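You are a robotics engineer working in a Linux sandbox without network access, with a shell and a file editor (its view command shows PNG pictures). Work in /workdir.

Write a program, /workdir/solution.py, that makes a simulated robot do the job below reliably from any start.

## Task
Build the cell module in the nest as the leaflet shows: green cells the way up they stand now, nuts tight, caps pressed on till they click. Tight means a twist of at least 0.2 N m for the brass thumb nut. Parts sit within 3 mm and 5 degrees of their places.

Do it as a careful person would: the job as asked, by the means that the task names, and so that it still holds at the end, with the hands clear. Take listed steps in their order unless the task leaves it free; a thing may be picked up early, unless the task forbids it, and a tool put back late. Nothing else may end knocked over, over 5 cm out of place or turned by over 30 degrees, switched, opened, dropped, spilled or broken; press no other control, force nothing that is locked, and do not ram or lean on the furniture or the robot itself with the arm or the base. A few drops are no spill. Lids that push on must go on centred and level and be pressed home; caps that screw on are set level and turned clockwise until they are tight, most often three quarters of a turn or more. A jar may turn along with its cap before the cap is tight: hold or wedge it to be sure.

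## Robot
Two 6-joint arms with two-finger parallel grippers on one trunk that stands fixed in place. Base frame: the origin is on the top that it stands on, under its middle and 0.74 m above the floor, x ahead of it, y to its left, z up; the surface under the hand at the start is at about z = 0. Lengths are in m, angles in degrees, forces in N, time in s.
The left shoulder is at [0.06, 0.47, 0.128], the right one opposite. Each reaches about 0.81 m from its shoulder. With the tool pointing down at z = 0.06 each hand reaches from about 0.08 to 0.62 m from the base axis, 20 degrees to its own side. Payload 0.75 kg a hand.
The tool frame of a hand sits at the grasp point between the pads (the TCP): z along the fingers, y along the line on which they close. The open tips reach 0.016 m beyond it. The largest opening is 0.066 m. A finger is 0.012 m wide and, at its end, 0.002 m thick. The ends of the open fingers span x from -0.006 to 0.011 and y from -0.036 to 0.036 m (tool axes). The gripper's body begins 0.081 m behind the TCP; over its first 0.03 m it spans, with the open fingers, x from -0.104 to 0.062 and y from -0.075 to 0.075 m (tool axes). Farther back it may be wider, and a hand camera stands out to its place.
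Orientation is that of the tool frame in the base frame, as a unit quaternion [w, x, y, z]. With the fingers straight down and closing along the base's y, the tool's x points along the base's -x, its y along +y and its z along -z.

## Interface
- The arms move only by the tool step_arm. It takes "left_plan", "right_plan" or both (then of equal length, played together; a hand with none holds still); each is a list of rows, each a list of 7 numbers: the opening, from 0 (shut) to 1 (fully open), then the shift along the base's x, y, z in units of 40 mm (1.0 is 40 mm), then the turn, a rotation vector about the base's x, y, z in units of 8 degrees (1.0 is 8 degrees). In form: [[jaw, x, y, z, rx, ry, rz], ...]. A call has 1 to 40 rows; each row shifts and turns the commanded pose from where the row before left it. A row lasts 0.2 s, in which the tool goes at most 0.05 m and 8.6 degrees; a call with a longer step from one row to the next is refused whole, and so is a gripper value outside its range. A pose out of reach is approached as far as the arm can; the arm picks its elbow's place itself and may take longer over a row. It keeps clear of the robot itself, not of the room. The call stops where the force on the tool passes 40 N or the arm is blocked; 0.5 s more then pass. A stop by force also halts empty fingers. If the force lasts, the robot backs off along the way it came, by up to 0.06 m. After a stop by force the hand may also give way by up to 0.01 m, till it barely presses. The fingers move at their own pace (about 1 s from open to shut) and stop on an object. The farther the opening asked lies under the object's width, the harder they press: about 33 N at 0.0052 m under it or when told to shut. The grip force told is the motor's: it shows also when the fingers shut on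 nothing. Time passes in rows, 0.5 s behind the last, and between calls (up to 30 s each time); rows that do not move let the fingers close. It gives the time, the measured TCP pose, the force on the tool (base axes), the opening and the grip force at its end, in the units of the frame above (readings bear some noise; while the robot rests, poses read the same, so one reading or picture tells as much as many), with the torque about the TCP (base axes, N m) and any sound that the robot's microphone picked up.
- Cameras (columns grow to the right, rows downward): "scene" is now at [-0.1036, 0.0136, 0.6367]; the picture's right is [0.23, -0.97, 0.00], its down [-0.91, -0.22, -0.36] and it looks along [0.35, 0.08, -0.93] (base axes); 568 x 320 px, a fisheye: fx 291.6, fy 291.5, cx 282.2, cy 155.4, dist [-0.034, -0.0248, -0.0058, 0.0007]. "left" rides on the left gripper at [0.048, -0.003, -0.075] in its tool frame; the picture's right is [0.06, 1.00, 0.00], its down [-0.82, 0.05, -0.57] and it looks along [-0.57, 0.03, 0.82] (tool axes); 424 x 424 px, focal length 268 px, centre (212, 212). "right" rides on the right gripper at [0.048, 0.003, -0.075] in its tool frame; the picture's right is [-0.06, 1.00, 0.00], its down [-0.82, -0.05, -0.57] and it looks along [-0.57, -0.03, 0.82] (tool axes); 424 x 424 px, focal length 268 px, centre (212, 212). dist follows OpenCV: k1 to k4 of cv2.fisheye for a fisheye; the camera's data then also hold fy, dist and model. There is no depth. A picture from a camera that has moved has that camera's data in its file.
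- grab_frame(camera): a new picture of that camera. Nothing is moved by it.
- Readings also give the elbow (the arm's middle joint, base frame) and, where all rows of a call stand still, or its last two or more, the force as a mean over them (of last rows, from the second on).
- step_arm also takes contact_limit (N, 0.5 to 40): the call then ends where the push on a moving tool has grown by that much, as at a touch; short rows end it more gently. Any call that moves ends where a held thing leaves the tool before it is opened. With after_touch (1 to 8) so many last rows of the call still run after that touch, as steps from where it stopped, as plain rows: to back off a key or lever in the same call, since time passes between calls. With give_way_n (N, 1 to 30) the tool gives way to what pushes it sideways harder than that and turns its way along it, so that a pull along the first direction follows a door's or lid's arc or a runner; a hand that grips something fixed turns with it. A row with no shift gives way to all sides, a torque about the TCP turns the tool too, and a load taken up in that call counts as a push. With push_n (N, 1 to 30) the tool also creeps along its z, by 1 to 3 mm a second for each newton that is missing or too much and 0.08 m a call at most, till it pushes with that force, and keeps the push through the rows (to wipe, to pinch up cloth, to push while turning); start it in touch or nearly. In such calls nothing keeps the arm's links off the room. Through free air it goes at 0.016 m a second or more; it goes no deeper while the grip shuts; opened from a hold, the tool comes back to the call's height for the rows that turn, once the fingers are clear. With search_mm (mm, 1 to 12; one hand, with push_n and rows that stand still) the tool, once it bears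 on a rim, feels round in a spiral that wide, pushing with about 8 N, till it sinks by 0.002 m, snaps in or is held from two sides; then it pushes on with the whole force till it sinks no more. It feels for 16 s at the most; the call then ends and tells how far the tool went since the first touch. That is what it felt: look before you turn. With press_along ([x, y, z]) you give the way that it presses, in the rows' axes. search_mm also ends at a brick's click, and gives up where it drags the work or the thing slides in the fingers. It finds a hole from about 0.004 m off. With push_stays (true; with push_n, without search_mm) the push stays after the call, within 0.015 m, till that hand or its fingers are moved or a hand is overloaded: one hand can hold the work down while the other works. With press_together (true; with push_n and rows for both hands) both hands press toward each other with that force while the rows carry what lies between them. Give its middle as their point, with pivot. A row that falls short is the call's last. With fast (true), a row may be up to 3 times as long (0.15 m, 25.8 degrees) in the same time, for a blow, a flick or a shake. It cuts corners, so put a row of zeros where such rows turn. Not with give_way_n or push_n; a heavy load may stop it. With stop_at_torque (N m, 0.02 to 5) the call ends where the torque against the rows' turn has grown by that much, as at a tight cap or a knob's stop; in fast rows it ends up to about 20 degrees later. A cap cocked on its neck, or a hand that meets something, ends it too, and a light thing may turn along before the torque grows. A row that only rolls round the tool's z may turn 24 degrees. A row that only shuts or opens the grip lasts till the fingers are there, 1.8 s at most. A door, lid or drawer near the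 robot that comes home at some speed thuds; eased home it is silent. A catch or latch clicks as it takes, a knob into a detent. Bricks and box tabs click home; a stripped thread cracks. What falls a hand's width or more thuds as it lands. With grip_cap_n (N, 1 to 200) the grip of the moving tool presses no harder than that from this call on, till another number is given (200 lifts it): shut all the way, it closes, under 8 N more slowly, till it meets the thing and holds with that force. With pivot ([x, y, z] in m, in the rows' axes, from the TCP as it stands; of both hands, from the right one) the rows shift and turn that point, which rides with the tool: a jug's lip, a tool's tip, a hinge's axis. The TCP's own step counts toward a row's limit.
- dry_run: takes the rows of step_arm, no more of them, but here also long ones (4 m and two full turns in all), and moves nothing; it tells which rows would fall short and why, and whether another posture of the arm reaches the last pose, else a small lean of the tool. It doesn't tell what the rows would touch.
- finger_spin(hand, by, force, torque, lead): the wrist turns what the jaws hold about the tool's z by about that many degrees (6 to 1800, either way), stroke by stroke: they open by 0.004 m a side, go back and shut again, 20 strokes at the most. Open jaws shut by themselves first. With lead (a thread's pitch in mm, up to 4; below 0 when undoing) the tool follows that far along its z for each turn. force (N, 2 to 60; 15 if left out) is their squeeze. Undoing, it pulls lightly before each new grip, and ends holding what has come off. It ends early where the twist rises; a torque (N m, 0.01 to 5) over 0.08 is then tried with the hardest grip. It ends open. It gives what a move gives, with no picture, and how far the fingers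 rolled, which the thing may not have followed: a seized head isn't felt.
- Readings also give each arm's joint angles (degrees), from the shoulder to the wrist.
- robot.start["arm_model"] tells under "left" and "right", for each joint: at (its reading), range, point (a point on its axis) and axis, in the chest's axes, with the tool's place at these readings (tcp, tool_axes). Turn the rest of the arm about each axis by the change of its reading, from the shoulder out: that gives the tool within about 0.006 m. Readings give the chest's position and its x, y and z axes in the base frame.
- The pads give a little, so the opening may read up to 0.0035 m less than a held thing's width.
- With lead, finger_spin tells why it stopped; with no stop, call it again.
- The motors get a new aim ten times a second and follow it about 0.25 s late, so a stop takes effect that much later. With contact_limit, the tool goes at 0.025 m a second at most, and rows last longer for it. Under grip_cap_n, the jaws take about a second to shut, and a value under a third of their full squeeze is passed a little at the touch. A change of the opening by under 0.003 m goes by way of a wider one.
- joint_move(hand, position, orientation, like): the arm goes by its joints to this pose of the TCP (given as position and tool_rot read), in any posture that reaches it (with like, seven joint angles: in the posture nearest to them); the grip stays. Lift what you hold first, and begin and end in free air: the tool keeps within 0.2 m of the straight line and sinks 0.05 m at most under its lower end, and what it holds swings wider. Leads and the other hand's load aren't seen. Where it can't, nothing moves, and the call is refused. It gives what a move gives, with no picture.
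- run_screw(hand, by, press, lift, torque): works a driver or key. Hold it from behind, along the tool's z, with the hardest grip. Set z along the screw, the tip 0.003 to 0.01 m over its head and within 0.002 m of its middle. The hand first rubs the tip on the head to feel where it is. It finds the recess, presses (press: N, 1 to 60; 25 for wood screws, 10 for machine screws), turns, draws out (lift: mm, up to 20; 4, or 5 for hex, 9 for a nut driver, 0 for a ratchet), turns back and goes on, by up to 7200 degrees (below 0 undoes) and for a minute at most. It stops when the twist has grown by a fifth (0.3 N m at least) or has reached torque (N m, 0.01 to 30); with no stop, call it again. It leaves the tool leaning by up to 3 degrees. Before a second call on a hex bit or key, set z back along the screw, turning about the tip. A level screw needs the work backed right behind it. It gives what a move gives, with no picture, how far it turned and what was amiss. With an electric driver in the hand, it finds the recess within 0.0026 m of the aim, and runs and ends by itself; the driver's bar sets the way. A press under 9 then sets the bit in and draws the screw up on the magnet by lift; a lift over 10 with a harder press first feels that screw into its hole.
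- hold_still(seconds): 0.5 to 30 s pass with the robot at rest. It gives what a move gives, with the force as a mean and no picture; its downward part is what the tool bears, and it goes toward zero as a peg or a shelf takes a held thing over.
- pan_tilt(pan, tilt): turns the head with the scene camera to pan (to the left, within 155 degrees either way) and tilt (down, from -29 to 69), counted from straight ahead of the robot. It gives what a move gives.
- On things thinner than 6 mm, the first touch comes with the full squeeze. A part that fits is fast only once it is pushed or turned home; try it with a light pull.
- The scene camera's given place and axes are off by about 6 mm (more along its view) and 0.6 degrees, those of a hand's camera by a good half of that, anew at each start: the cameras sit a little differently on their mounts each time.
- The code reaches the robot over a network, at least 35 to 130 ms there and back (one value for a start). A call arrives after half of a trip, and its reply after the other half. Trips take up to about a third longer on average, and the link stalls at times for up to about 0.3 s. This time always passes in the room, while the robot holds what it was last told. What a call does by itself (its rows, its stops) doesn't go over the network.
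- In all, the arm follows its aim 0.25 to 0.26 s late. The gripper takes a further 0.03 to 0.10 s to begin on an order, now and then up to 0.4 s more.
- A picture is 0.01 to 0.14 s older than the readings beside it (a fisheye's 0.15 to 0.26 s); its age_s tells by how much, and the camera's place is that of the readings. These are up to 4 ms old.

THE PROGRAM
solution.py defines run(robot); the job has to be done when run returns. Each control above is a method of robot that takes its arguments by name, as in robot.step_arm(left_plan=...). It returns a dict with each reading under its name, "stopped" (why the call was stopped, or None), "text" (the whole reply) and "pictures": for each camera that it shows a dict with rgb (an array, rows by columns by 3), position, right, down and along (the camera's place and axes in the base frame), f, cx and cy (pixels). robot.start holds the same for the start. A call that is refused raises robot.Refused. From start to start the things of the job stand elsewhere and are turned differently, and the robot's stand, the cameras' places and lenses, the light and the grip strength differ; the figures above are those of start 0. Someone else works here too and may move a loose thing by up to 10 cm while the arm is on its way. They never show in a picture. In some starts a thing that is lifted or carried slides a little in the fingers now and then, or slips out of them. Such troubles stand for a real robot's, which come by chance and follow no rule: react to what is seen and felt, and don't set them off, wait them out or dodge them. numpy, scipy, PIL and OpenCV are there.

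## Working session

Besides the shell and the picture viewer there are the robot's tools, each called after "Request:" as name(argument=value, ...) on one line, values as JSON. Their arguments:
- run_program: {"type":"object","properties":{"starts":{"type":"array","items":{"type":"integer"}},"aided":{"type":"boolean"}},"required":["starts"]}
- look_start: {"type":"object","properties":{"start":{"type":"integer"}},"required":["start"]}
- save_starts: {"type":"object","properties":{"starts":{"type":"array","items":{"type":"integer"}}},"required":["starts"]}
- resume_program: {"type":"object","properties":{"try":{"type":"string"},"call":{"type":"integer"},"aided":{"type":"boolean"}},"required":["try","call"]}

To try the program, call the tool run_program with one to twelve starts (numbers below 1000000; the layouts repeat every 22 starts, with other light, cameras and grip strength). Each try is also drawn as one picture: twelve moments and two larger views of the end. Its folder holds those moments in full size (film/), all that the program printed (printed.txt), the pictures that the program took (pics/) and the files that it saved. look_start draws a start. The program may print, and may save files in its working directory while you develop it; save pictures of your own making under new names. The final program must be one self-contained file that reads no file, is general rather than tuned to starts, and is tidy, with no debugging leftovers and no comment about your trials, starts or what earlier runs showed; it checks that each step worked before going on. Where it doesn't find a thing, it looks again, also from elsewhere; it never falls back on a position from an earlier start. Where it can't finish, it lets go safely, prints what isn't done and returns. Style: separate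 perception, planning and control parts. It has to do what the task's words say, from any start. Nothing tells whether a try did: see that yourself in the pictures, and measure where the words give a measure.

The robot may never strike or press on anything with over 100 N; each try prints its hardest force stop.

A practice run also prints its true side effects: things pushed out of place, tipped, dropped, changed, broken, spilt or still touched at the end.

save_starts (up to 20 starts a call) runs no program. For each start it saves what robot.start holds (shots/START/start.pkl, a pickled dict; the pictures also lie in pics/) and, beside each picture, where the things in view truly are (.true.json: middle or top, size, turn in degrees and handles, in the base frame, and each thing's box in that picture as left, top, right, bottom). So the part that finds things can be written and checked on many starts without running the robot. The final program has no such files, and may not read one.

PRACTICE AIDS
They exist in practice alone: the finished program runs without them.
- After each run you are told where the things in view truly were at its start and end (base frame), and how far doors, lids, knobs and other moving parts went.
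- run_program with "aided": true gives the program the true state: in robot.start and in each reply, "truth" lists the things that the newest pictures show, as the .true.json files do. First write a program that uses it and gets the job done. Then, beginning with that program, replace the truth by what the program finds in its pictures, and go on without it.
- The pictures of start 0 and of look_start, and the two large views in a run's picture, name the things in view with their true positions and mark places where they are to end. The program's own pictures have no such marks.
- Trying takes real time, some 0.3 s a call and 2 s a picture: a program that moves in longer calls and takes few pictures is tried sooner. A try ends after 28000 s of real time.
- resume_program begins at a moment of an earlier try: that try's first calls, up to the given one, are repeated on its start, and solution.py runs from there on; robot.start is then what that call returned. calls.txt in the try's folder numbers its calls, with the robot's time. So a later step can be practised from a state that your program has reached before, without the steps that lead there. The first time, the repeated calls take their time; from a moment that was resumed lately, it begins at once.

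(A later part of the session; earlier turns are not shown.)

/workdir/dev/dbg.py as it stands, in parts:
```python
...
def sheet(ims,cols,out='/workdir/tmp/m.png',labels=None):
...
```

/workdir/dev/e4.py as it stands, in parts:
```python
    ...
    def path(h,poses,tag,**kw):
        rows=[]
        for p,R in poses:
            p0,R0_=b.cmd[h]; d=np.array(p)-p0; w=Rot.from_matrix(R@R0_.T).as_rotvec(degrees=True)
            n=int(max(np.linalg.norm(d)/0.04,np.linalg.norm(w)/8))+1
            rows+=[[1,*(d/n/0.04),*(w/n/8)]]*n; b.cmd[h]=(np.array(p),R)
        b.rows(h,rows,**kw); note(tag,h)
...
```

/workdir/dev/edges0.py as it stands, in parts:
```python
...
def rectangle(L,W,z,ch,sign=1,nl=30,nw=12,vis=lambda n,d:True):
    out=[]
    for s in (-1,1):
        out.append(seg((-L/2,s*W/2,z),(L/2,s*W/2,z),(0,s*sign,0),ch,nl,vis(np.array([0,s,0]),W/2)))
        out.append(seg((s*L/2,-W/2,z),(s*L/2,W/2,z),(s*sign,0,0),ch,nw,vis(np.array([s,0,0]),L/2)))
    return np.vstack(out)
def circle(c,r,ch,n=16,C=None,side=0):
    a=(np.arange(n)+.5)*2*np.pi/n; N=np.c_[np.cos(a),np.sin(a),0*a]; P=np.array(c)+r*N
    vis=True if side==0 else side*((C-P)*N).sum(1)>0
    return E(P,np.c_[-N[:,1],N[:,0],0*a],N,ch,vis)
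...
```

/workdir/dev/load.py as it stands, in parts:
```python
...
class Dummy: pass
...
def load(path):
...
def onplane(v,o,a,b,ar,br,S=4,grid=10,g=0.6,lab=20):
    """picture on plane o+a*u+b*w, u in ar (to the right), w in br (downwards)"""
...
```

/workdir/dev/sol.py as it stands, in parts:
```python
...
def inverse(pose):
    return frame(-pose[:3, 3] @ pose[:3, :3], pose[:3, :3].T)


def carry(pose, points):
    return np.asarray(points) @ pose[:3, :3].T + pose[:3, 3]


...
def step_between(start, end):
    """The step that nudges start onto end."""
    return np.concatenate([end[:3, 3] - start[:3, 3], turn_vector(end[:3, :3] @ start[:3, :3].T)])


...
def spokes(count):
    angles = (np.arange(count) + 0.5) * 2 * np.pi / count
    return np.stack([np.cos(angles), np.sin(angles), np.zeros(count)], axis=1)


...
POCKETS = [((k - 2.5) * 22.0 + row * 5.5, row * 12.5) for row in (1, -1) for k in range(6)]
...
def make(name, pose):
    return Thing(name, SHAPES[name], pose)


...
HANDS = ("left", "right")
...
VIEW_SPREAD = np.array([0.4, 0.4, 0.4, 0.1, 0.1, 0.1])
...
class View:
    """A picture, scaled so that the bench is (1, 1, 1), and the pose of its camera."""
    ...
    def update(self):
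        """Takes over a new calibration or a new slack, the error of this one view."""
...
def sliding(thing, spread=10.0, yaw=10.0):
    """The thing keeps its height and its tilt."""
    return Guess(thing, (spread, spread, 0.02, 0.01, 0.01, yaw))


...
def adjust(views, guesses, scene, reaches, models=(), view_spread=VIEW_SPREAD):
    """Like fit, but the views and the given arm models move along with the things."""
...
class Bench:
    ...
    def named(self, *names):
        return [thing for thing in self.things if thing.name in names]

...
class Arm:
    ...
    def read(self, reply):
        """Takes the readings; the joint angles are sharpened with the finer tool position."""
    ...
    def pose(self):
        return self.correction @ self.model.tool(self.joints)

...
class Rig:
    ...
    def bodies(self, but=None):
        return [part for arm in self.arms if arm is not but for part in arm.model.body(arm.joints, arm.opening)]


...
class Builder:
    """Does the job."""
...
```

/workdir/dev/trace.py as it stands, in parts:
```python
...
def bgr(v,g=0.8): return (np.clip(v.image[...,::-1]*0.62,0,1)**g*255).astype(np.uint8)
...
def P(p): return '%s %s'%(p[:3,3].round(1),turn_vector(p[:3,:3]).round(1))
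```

View /workdir/runs/015_start0/film.png

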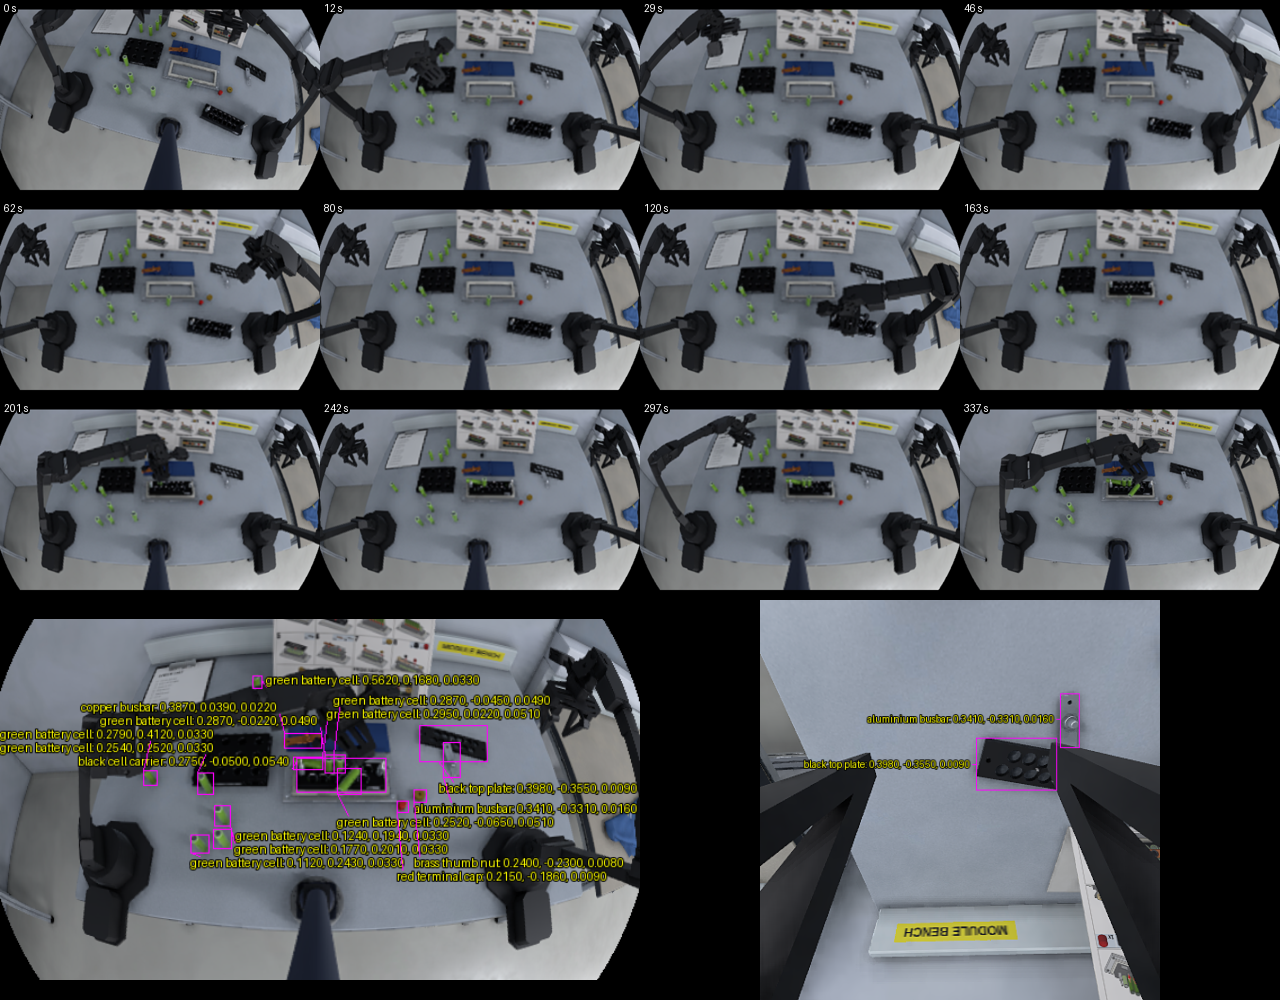

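```bash
cd /workdir && cat > dev/sh.py <<'E'
import sys,cv2,numpy as np,glob,os
from dbg import sheet
# sh.py dir size cols patterns...
d,size,cols=sys.argv[1],int(sys.argv[2]),int(sys.argv[3]); fs=[f for p in sys.argv[4:] for f in sorted(glob.glob('/workdir/runs/%s/%s'%(d,p)))]
ims=[cv2.imread(f) for f in fs]
ims=[i[::-1,::-1] if 'pics' in f and 'scene' not in f else i for i,f in zip(ims,fs)]
sheet([cv2.resize(i,(size,size*i.shape[0]//i.shape[1]),interpolation=cv2.INTER_AREA if size<i.shape[1] else cv2.INTER_CUBIC) for i in ims],cols,labels=[os.path.basename(f) for f in fs])
E
cd dev; ls ../runs/015_start0/*.jpg | xargs -n1 basename | tr '\n' ' '; python sh.py 015_start0 700 2 'o0115*' 'o0121*' 'o0186*' 'o0194*'
```

```text
o0089_sight.jpg o0091_sight.jpg o0097_in.jpg o0102_after.jpg o0113_sight.jpg o0115_sight.jpg o0121_in.jpg o0126_after.jpg o0136_sight.jpg o0138_sight.jpg o0145_in.jpg o0150_after.jpg o0161_sight.jpg o0163_sight.jpg o0168_in.jpg o0173_after.jpg o0184_sight.jpg o0186_sight.jpg o0194_in.jpg o0199_after.jpg 
```

View /workdir/tmp/m.png

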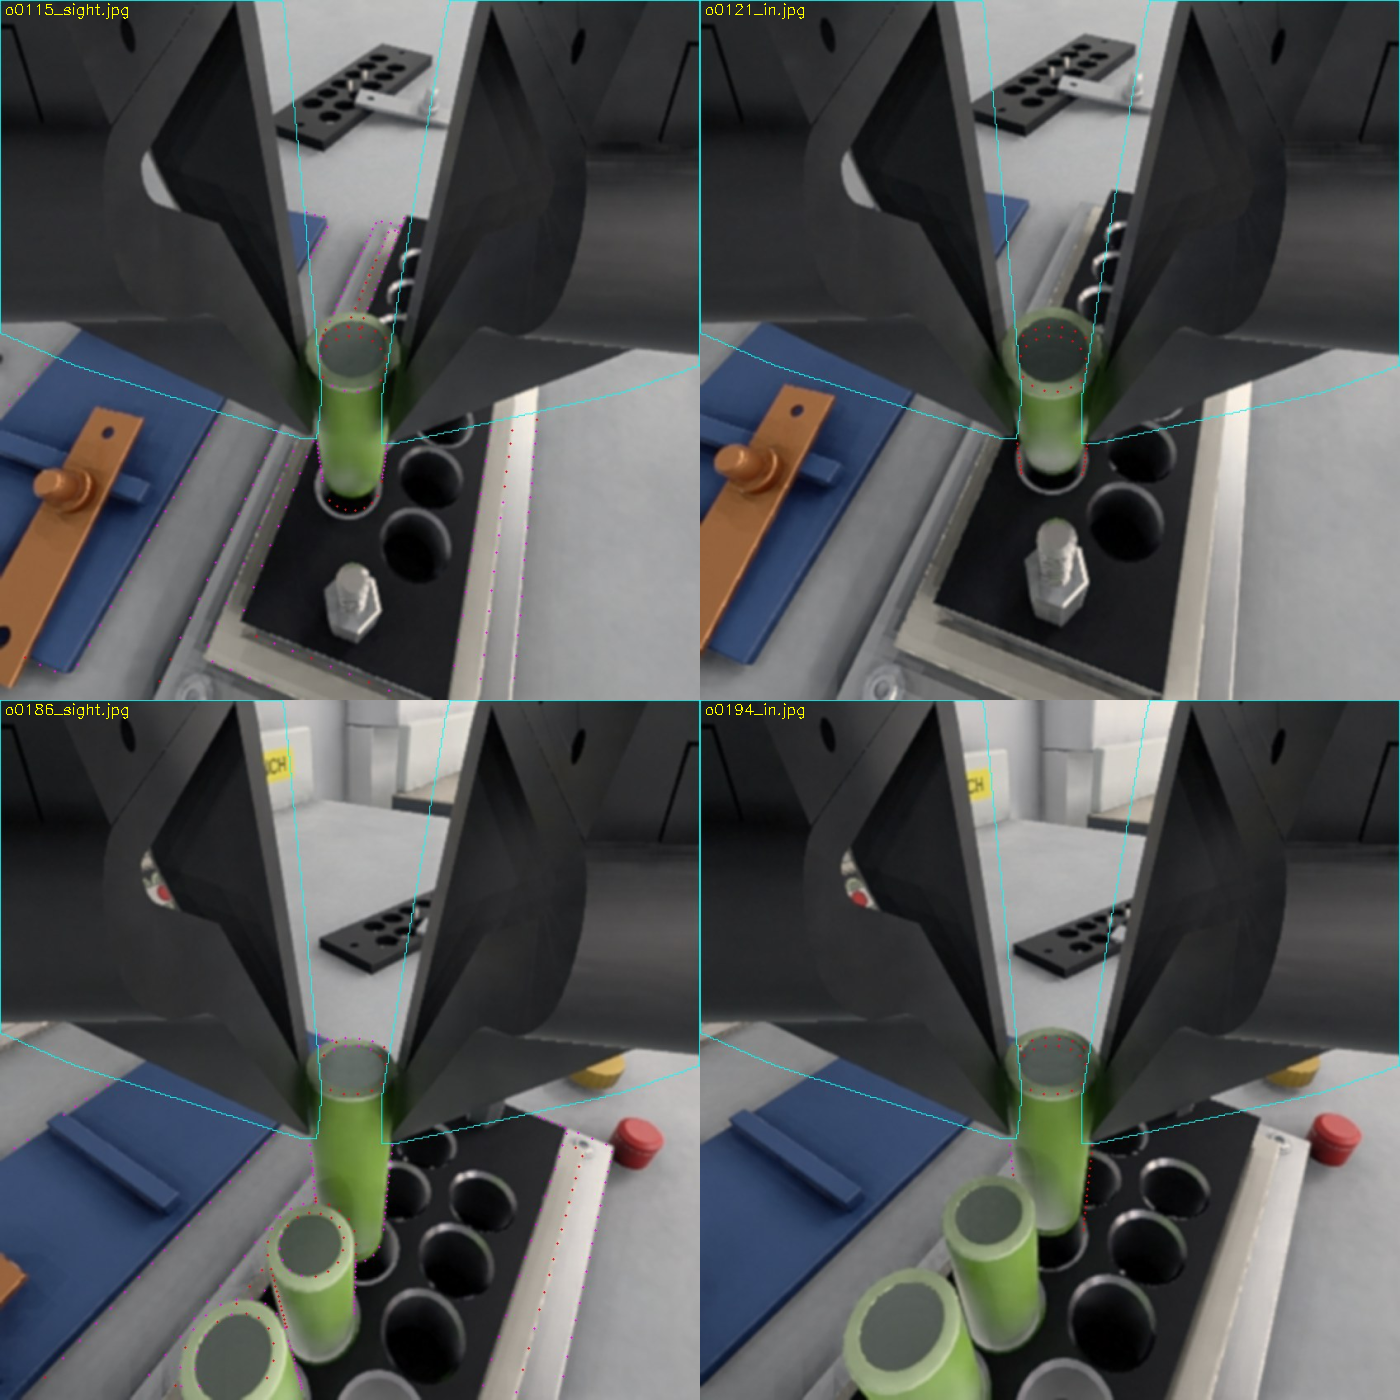

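```bash
cd /workdir/dev && cat >> load.py <<'E'
class Run:
    def __init__(s,name):
        s.dir='/workdir/runs/'+name; s.rec=[]
        with open(s.dir+'/rec.pkl','rb') as f:
            while True:
                try: s.rec.append(pickle.load(f))
                except EOFError: break
        s.rec=[r for r in s.rec if isinstance(r[2],dict)]
        s.cps=sorted(int(os.path.basename(f)[2:-4]) for f in glob.glob(s.dir+'/cp*.pkl'))
        s.base=0 if 'pictures' in s.rec[0][2] and s.rec[0][2]['clock']<0.5 else s.cps[0]
    def state(s,n,after=False):
        k=min(c for c in s.cps if c>=n) if after else max([c for c in s.cps if c<=n],default=s.cps[0])
        st=pickle.load(open(s.dir+'/cp%d.pkl'%k,'rb')); d=Dummy()
        eye=dict(position=[0,0,0],right=[1,0,0],down=[0,1,0],along=[0,0,1])
        d.start={**[r[2] for r in s.rec[:n-s.base+1] if 'clock' in r[2]][-1],'pictures':{h:eye for h in HANDS}}
        b=Builder(d); th=[]
        for nm,dd in st['things']: t=make(nm,dd['pose']); vars(t).update(dd); th.append(t)
        b.bench.things+=th
        b.bench.module={i:th[k] for i,k in st['module'].items()} if isinstance(st['module'],dict) else [th[k] for k in st['module']]
        for a,dd in zip(b.rig.arms,st['arms']): a.model.errors=dd['errors']; a.model.mount=dd['mount']
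        return b
    def view(s,n,b=None):
        b=b or s.state(n); name,k,r=s.rec[n-s.base]; c=k['camera']; p=dict(r['pictures'][c])
        last=[r[2] for r in s.rec[:n-s.base+1] if 'clock' in r[2]][-1]
        for a in b.rig.arms: a.read(last)
        num=sum(1 for r in s.rec[:n-s.base+1] if r[0]=='grab_frame')
        files=sorted((f for f in glob.glob(s.dir+'/pics/*.png') if not os.path.basename(f).startswith('000')),key=lambda f:int(os.path.basename(f).split('_')[0]))
        p['rgb']=cv2.imread(files[num-1])[...,::-1]; assert c in files[num-1]
        if c=='scene': v=View(p,b.rig.bodies())
        else: a=b.rig.arms[HANDS.index(c)]; v=View(p,b.rig.bodies(a),a.model,a.joints,a.opening); v.arm=a
        v.cam=c; v.rgb=p['rgb']; return v
    def grabs(s): return [i+s.base for i,r in enumerate(s.rec) if r[0]=='grab_frame']
import os
E
cat > h1.py <<'E'
from load import *
r=Run('015_start0'); print(len(glob.glob(r.dir+'/pics/*.png')),len(r.grabs()))
for n in (96,120,167,193): print(n,r.rec[n][2]['stopped'],'|',[l for l in r.rec[n][2]['text'].split('\n') if not l.startswith(('left_','right_','chest','head'))])
ims=[]
for name,ns in (('015_start0',(113,115,136,138,161,163,186)),('015_start6',(113,115,136,156,181))):
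    r=Run(name)
    for n in ns:
        v=r.view(n); im=bgr(v)[::-1,::-1][165:345,160:270]; ims.append(cv2.resize(im,None,fx=2.6,fy=2.6,interpolation=cv2.INTER_CUBIC))
sheet(ims,6)
E
python h1.py
```

```text
53 50
96 None | ['clock: 152.7', "right joints allow a turn about the tool's z of: [40.0, -300.0]", 'the right tool went since the first touch: [0.0014, 0.0003, -0.0028]']
120 None | ['clock: 201.3', "left joints allow a turn about the tool's z of: [160.0, -180.0]", 'the left tool went since the first touch: [-0.0023, 0.0053, -0.0059]']
167 None | ['clock: 281.9', "right joints allow a turn about the tool's z of: [180.0, -160.0]", 'the right tool went since the first touch: [-0.0008, 0.0015, -0.0021]']
193 None | ['clock: 332.3', "left joints allow a turn about the tool's z of: [180.0, -160.0]", 'the left tool went since the first touch: [-0.0027, 0.0044, -0.0039]']
```

View /workdir/tmp/m.png

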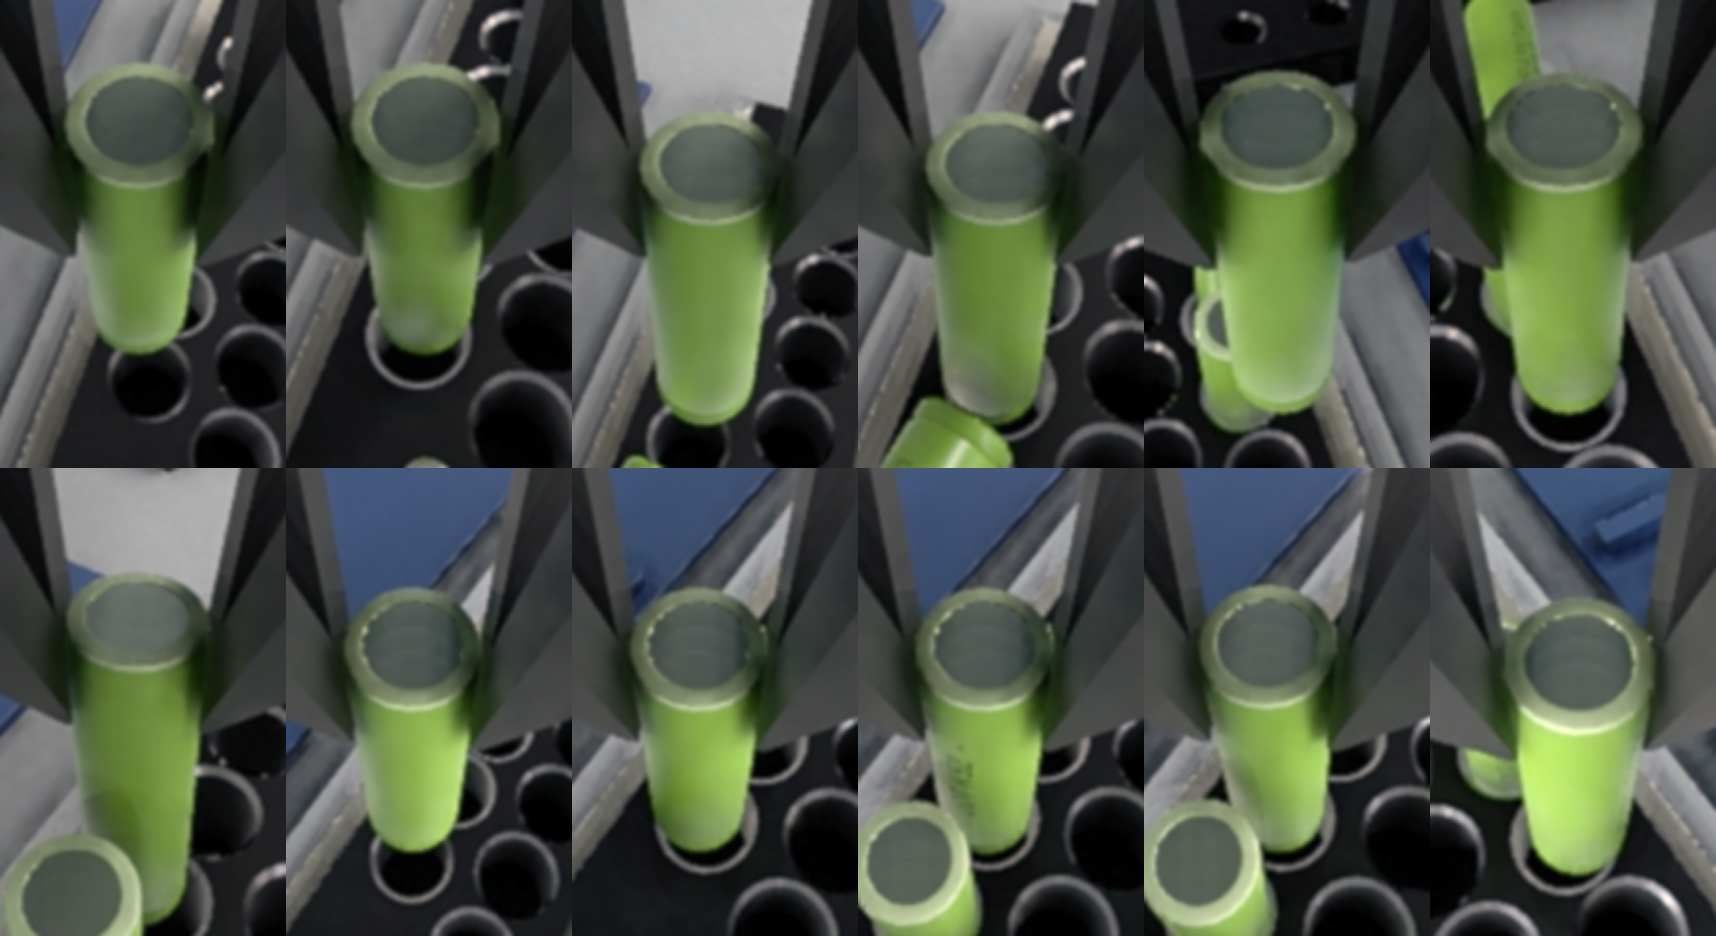

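```bash
cd /workdir/dev && cat > h2.py <<'E'
from load import *
ims=[]
for name,n in (('015_start6',102),('015_start0',102),('015_start6',115),('015_start0',163)):
    r=Run(name); b=r.state(n,True); v=r.view(n,b); C=b.bench.named('carrier')[0]; N=b.bench.named('nest')[0]
    adjust([v],[sliding(t,.3,.2) for t in b.bench.named('nest','rest','carrier')],b.bench.things,(4,3,2,2),view_spread=3*VIEW_SPREAD)
    print(v.slack,P(inverse(N.pose)@C.pose) if 0 else step_between(N.pose,C.pose))
    im=onplane(v,carry(C.pose,(0,0,30)),C.pose[:3,0],-C.pose[:3,1],(-110,110),(-42,42),S=7,grid=1000,g=.5)
    for x,y in POCKETS:
        for a in spokes(16):
            for R,c in ((9.6,(0,0,255)),(10.8,(0,255,0))): cv2.circle(im,(round((x+R*a[0]+110)*7),round((-y+R*a[1]+42)*7)),1,c,-1)
    cv2.rectangle(im,(15*7,13*7),(205*7,71*7),(255,0,255),1)
    ims.append(im)
sheet(ims[:3],1)
E
python h2.py
```

```text
[-0.09 -0.98  1.09  0.01  0.1  -0.04] [ 0.35 -0.46 11.94 -0.04  0.    0.02]
[0.16 0.15 0.7  0.09 0.3  0.01] [ 1.14 -0.06 11.92  0.04 -0.01  0.05]
[-0.11 -0.6   1.39  0.14  0.07  0.06] [ 0.1  -0.43 11.94 -0.04  0.   -0.04]
[-0.11 -0.14  0.54  0.05  0.04  0.03] [-0.32 -0.26 11.93  0.04 -0.01 -0.  ]
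```

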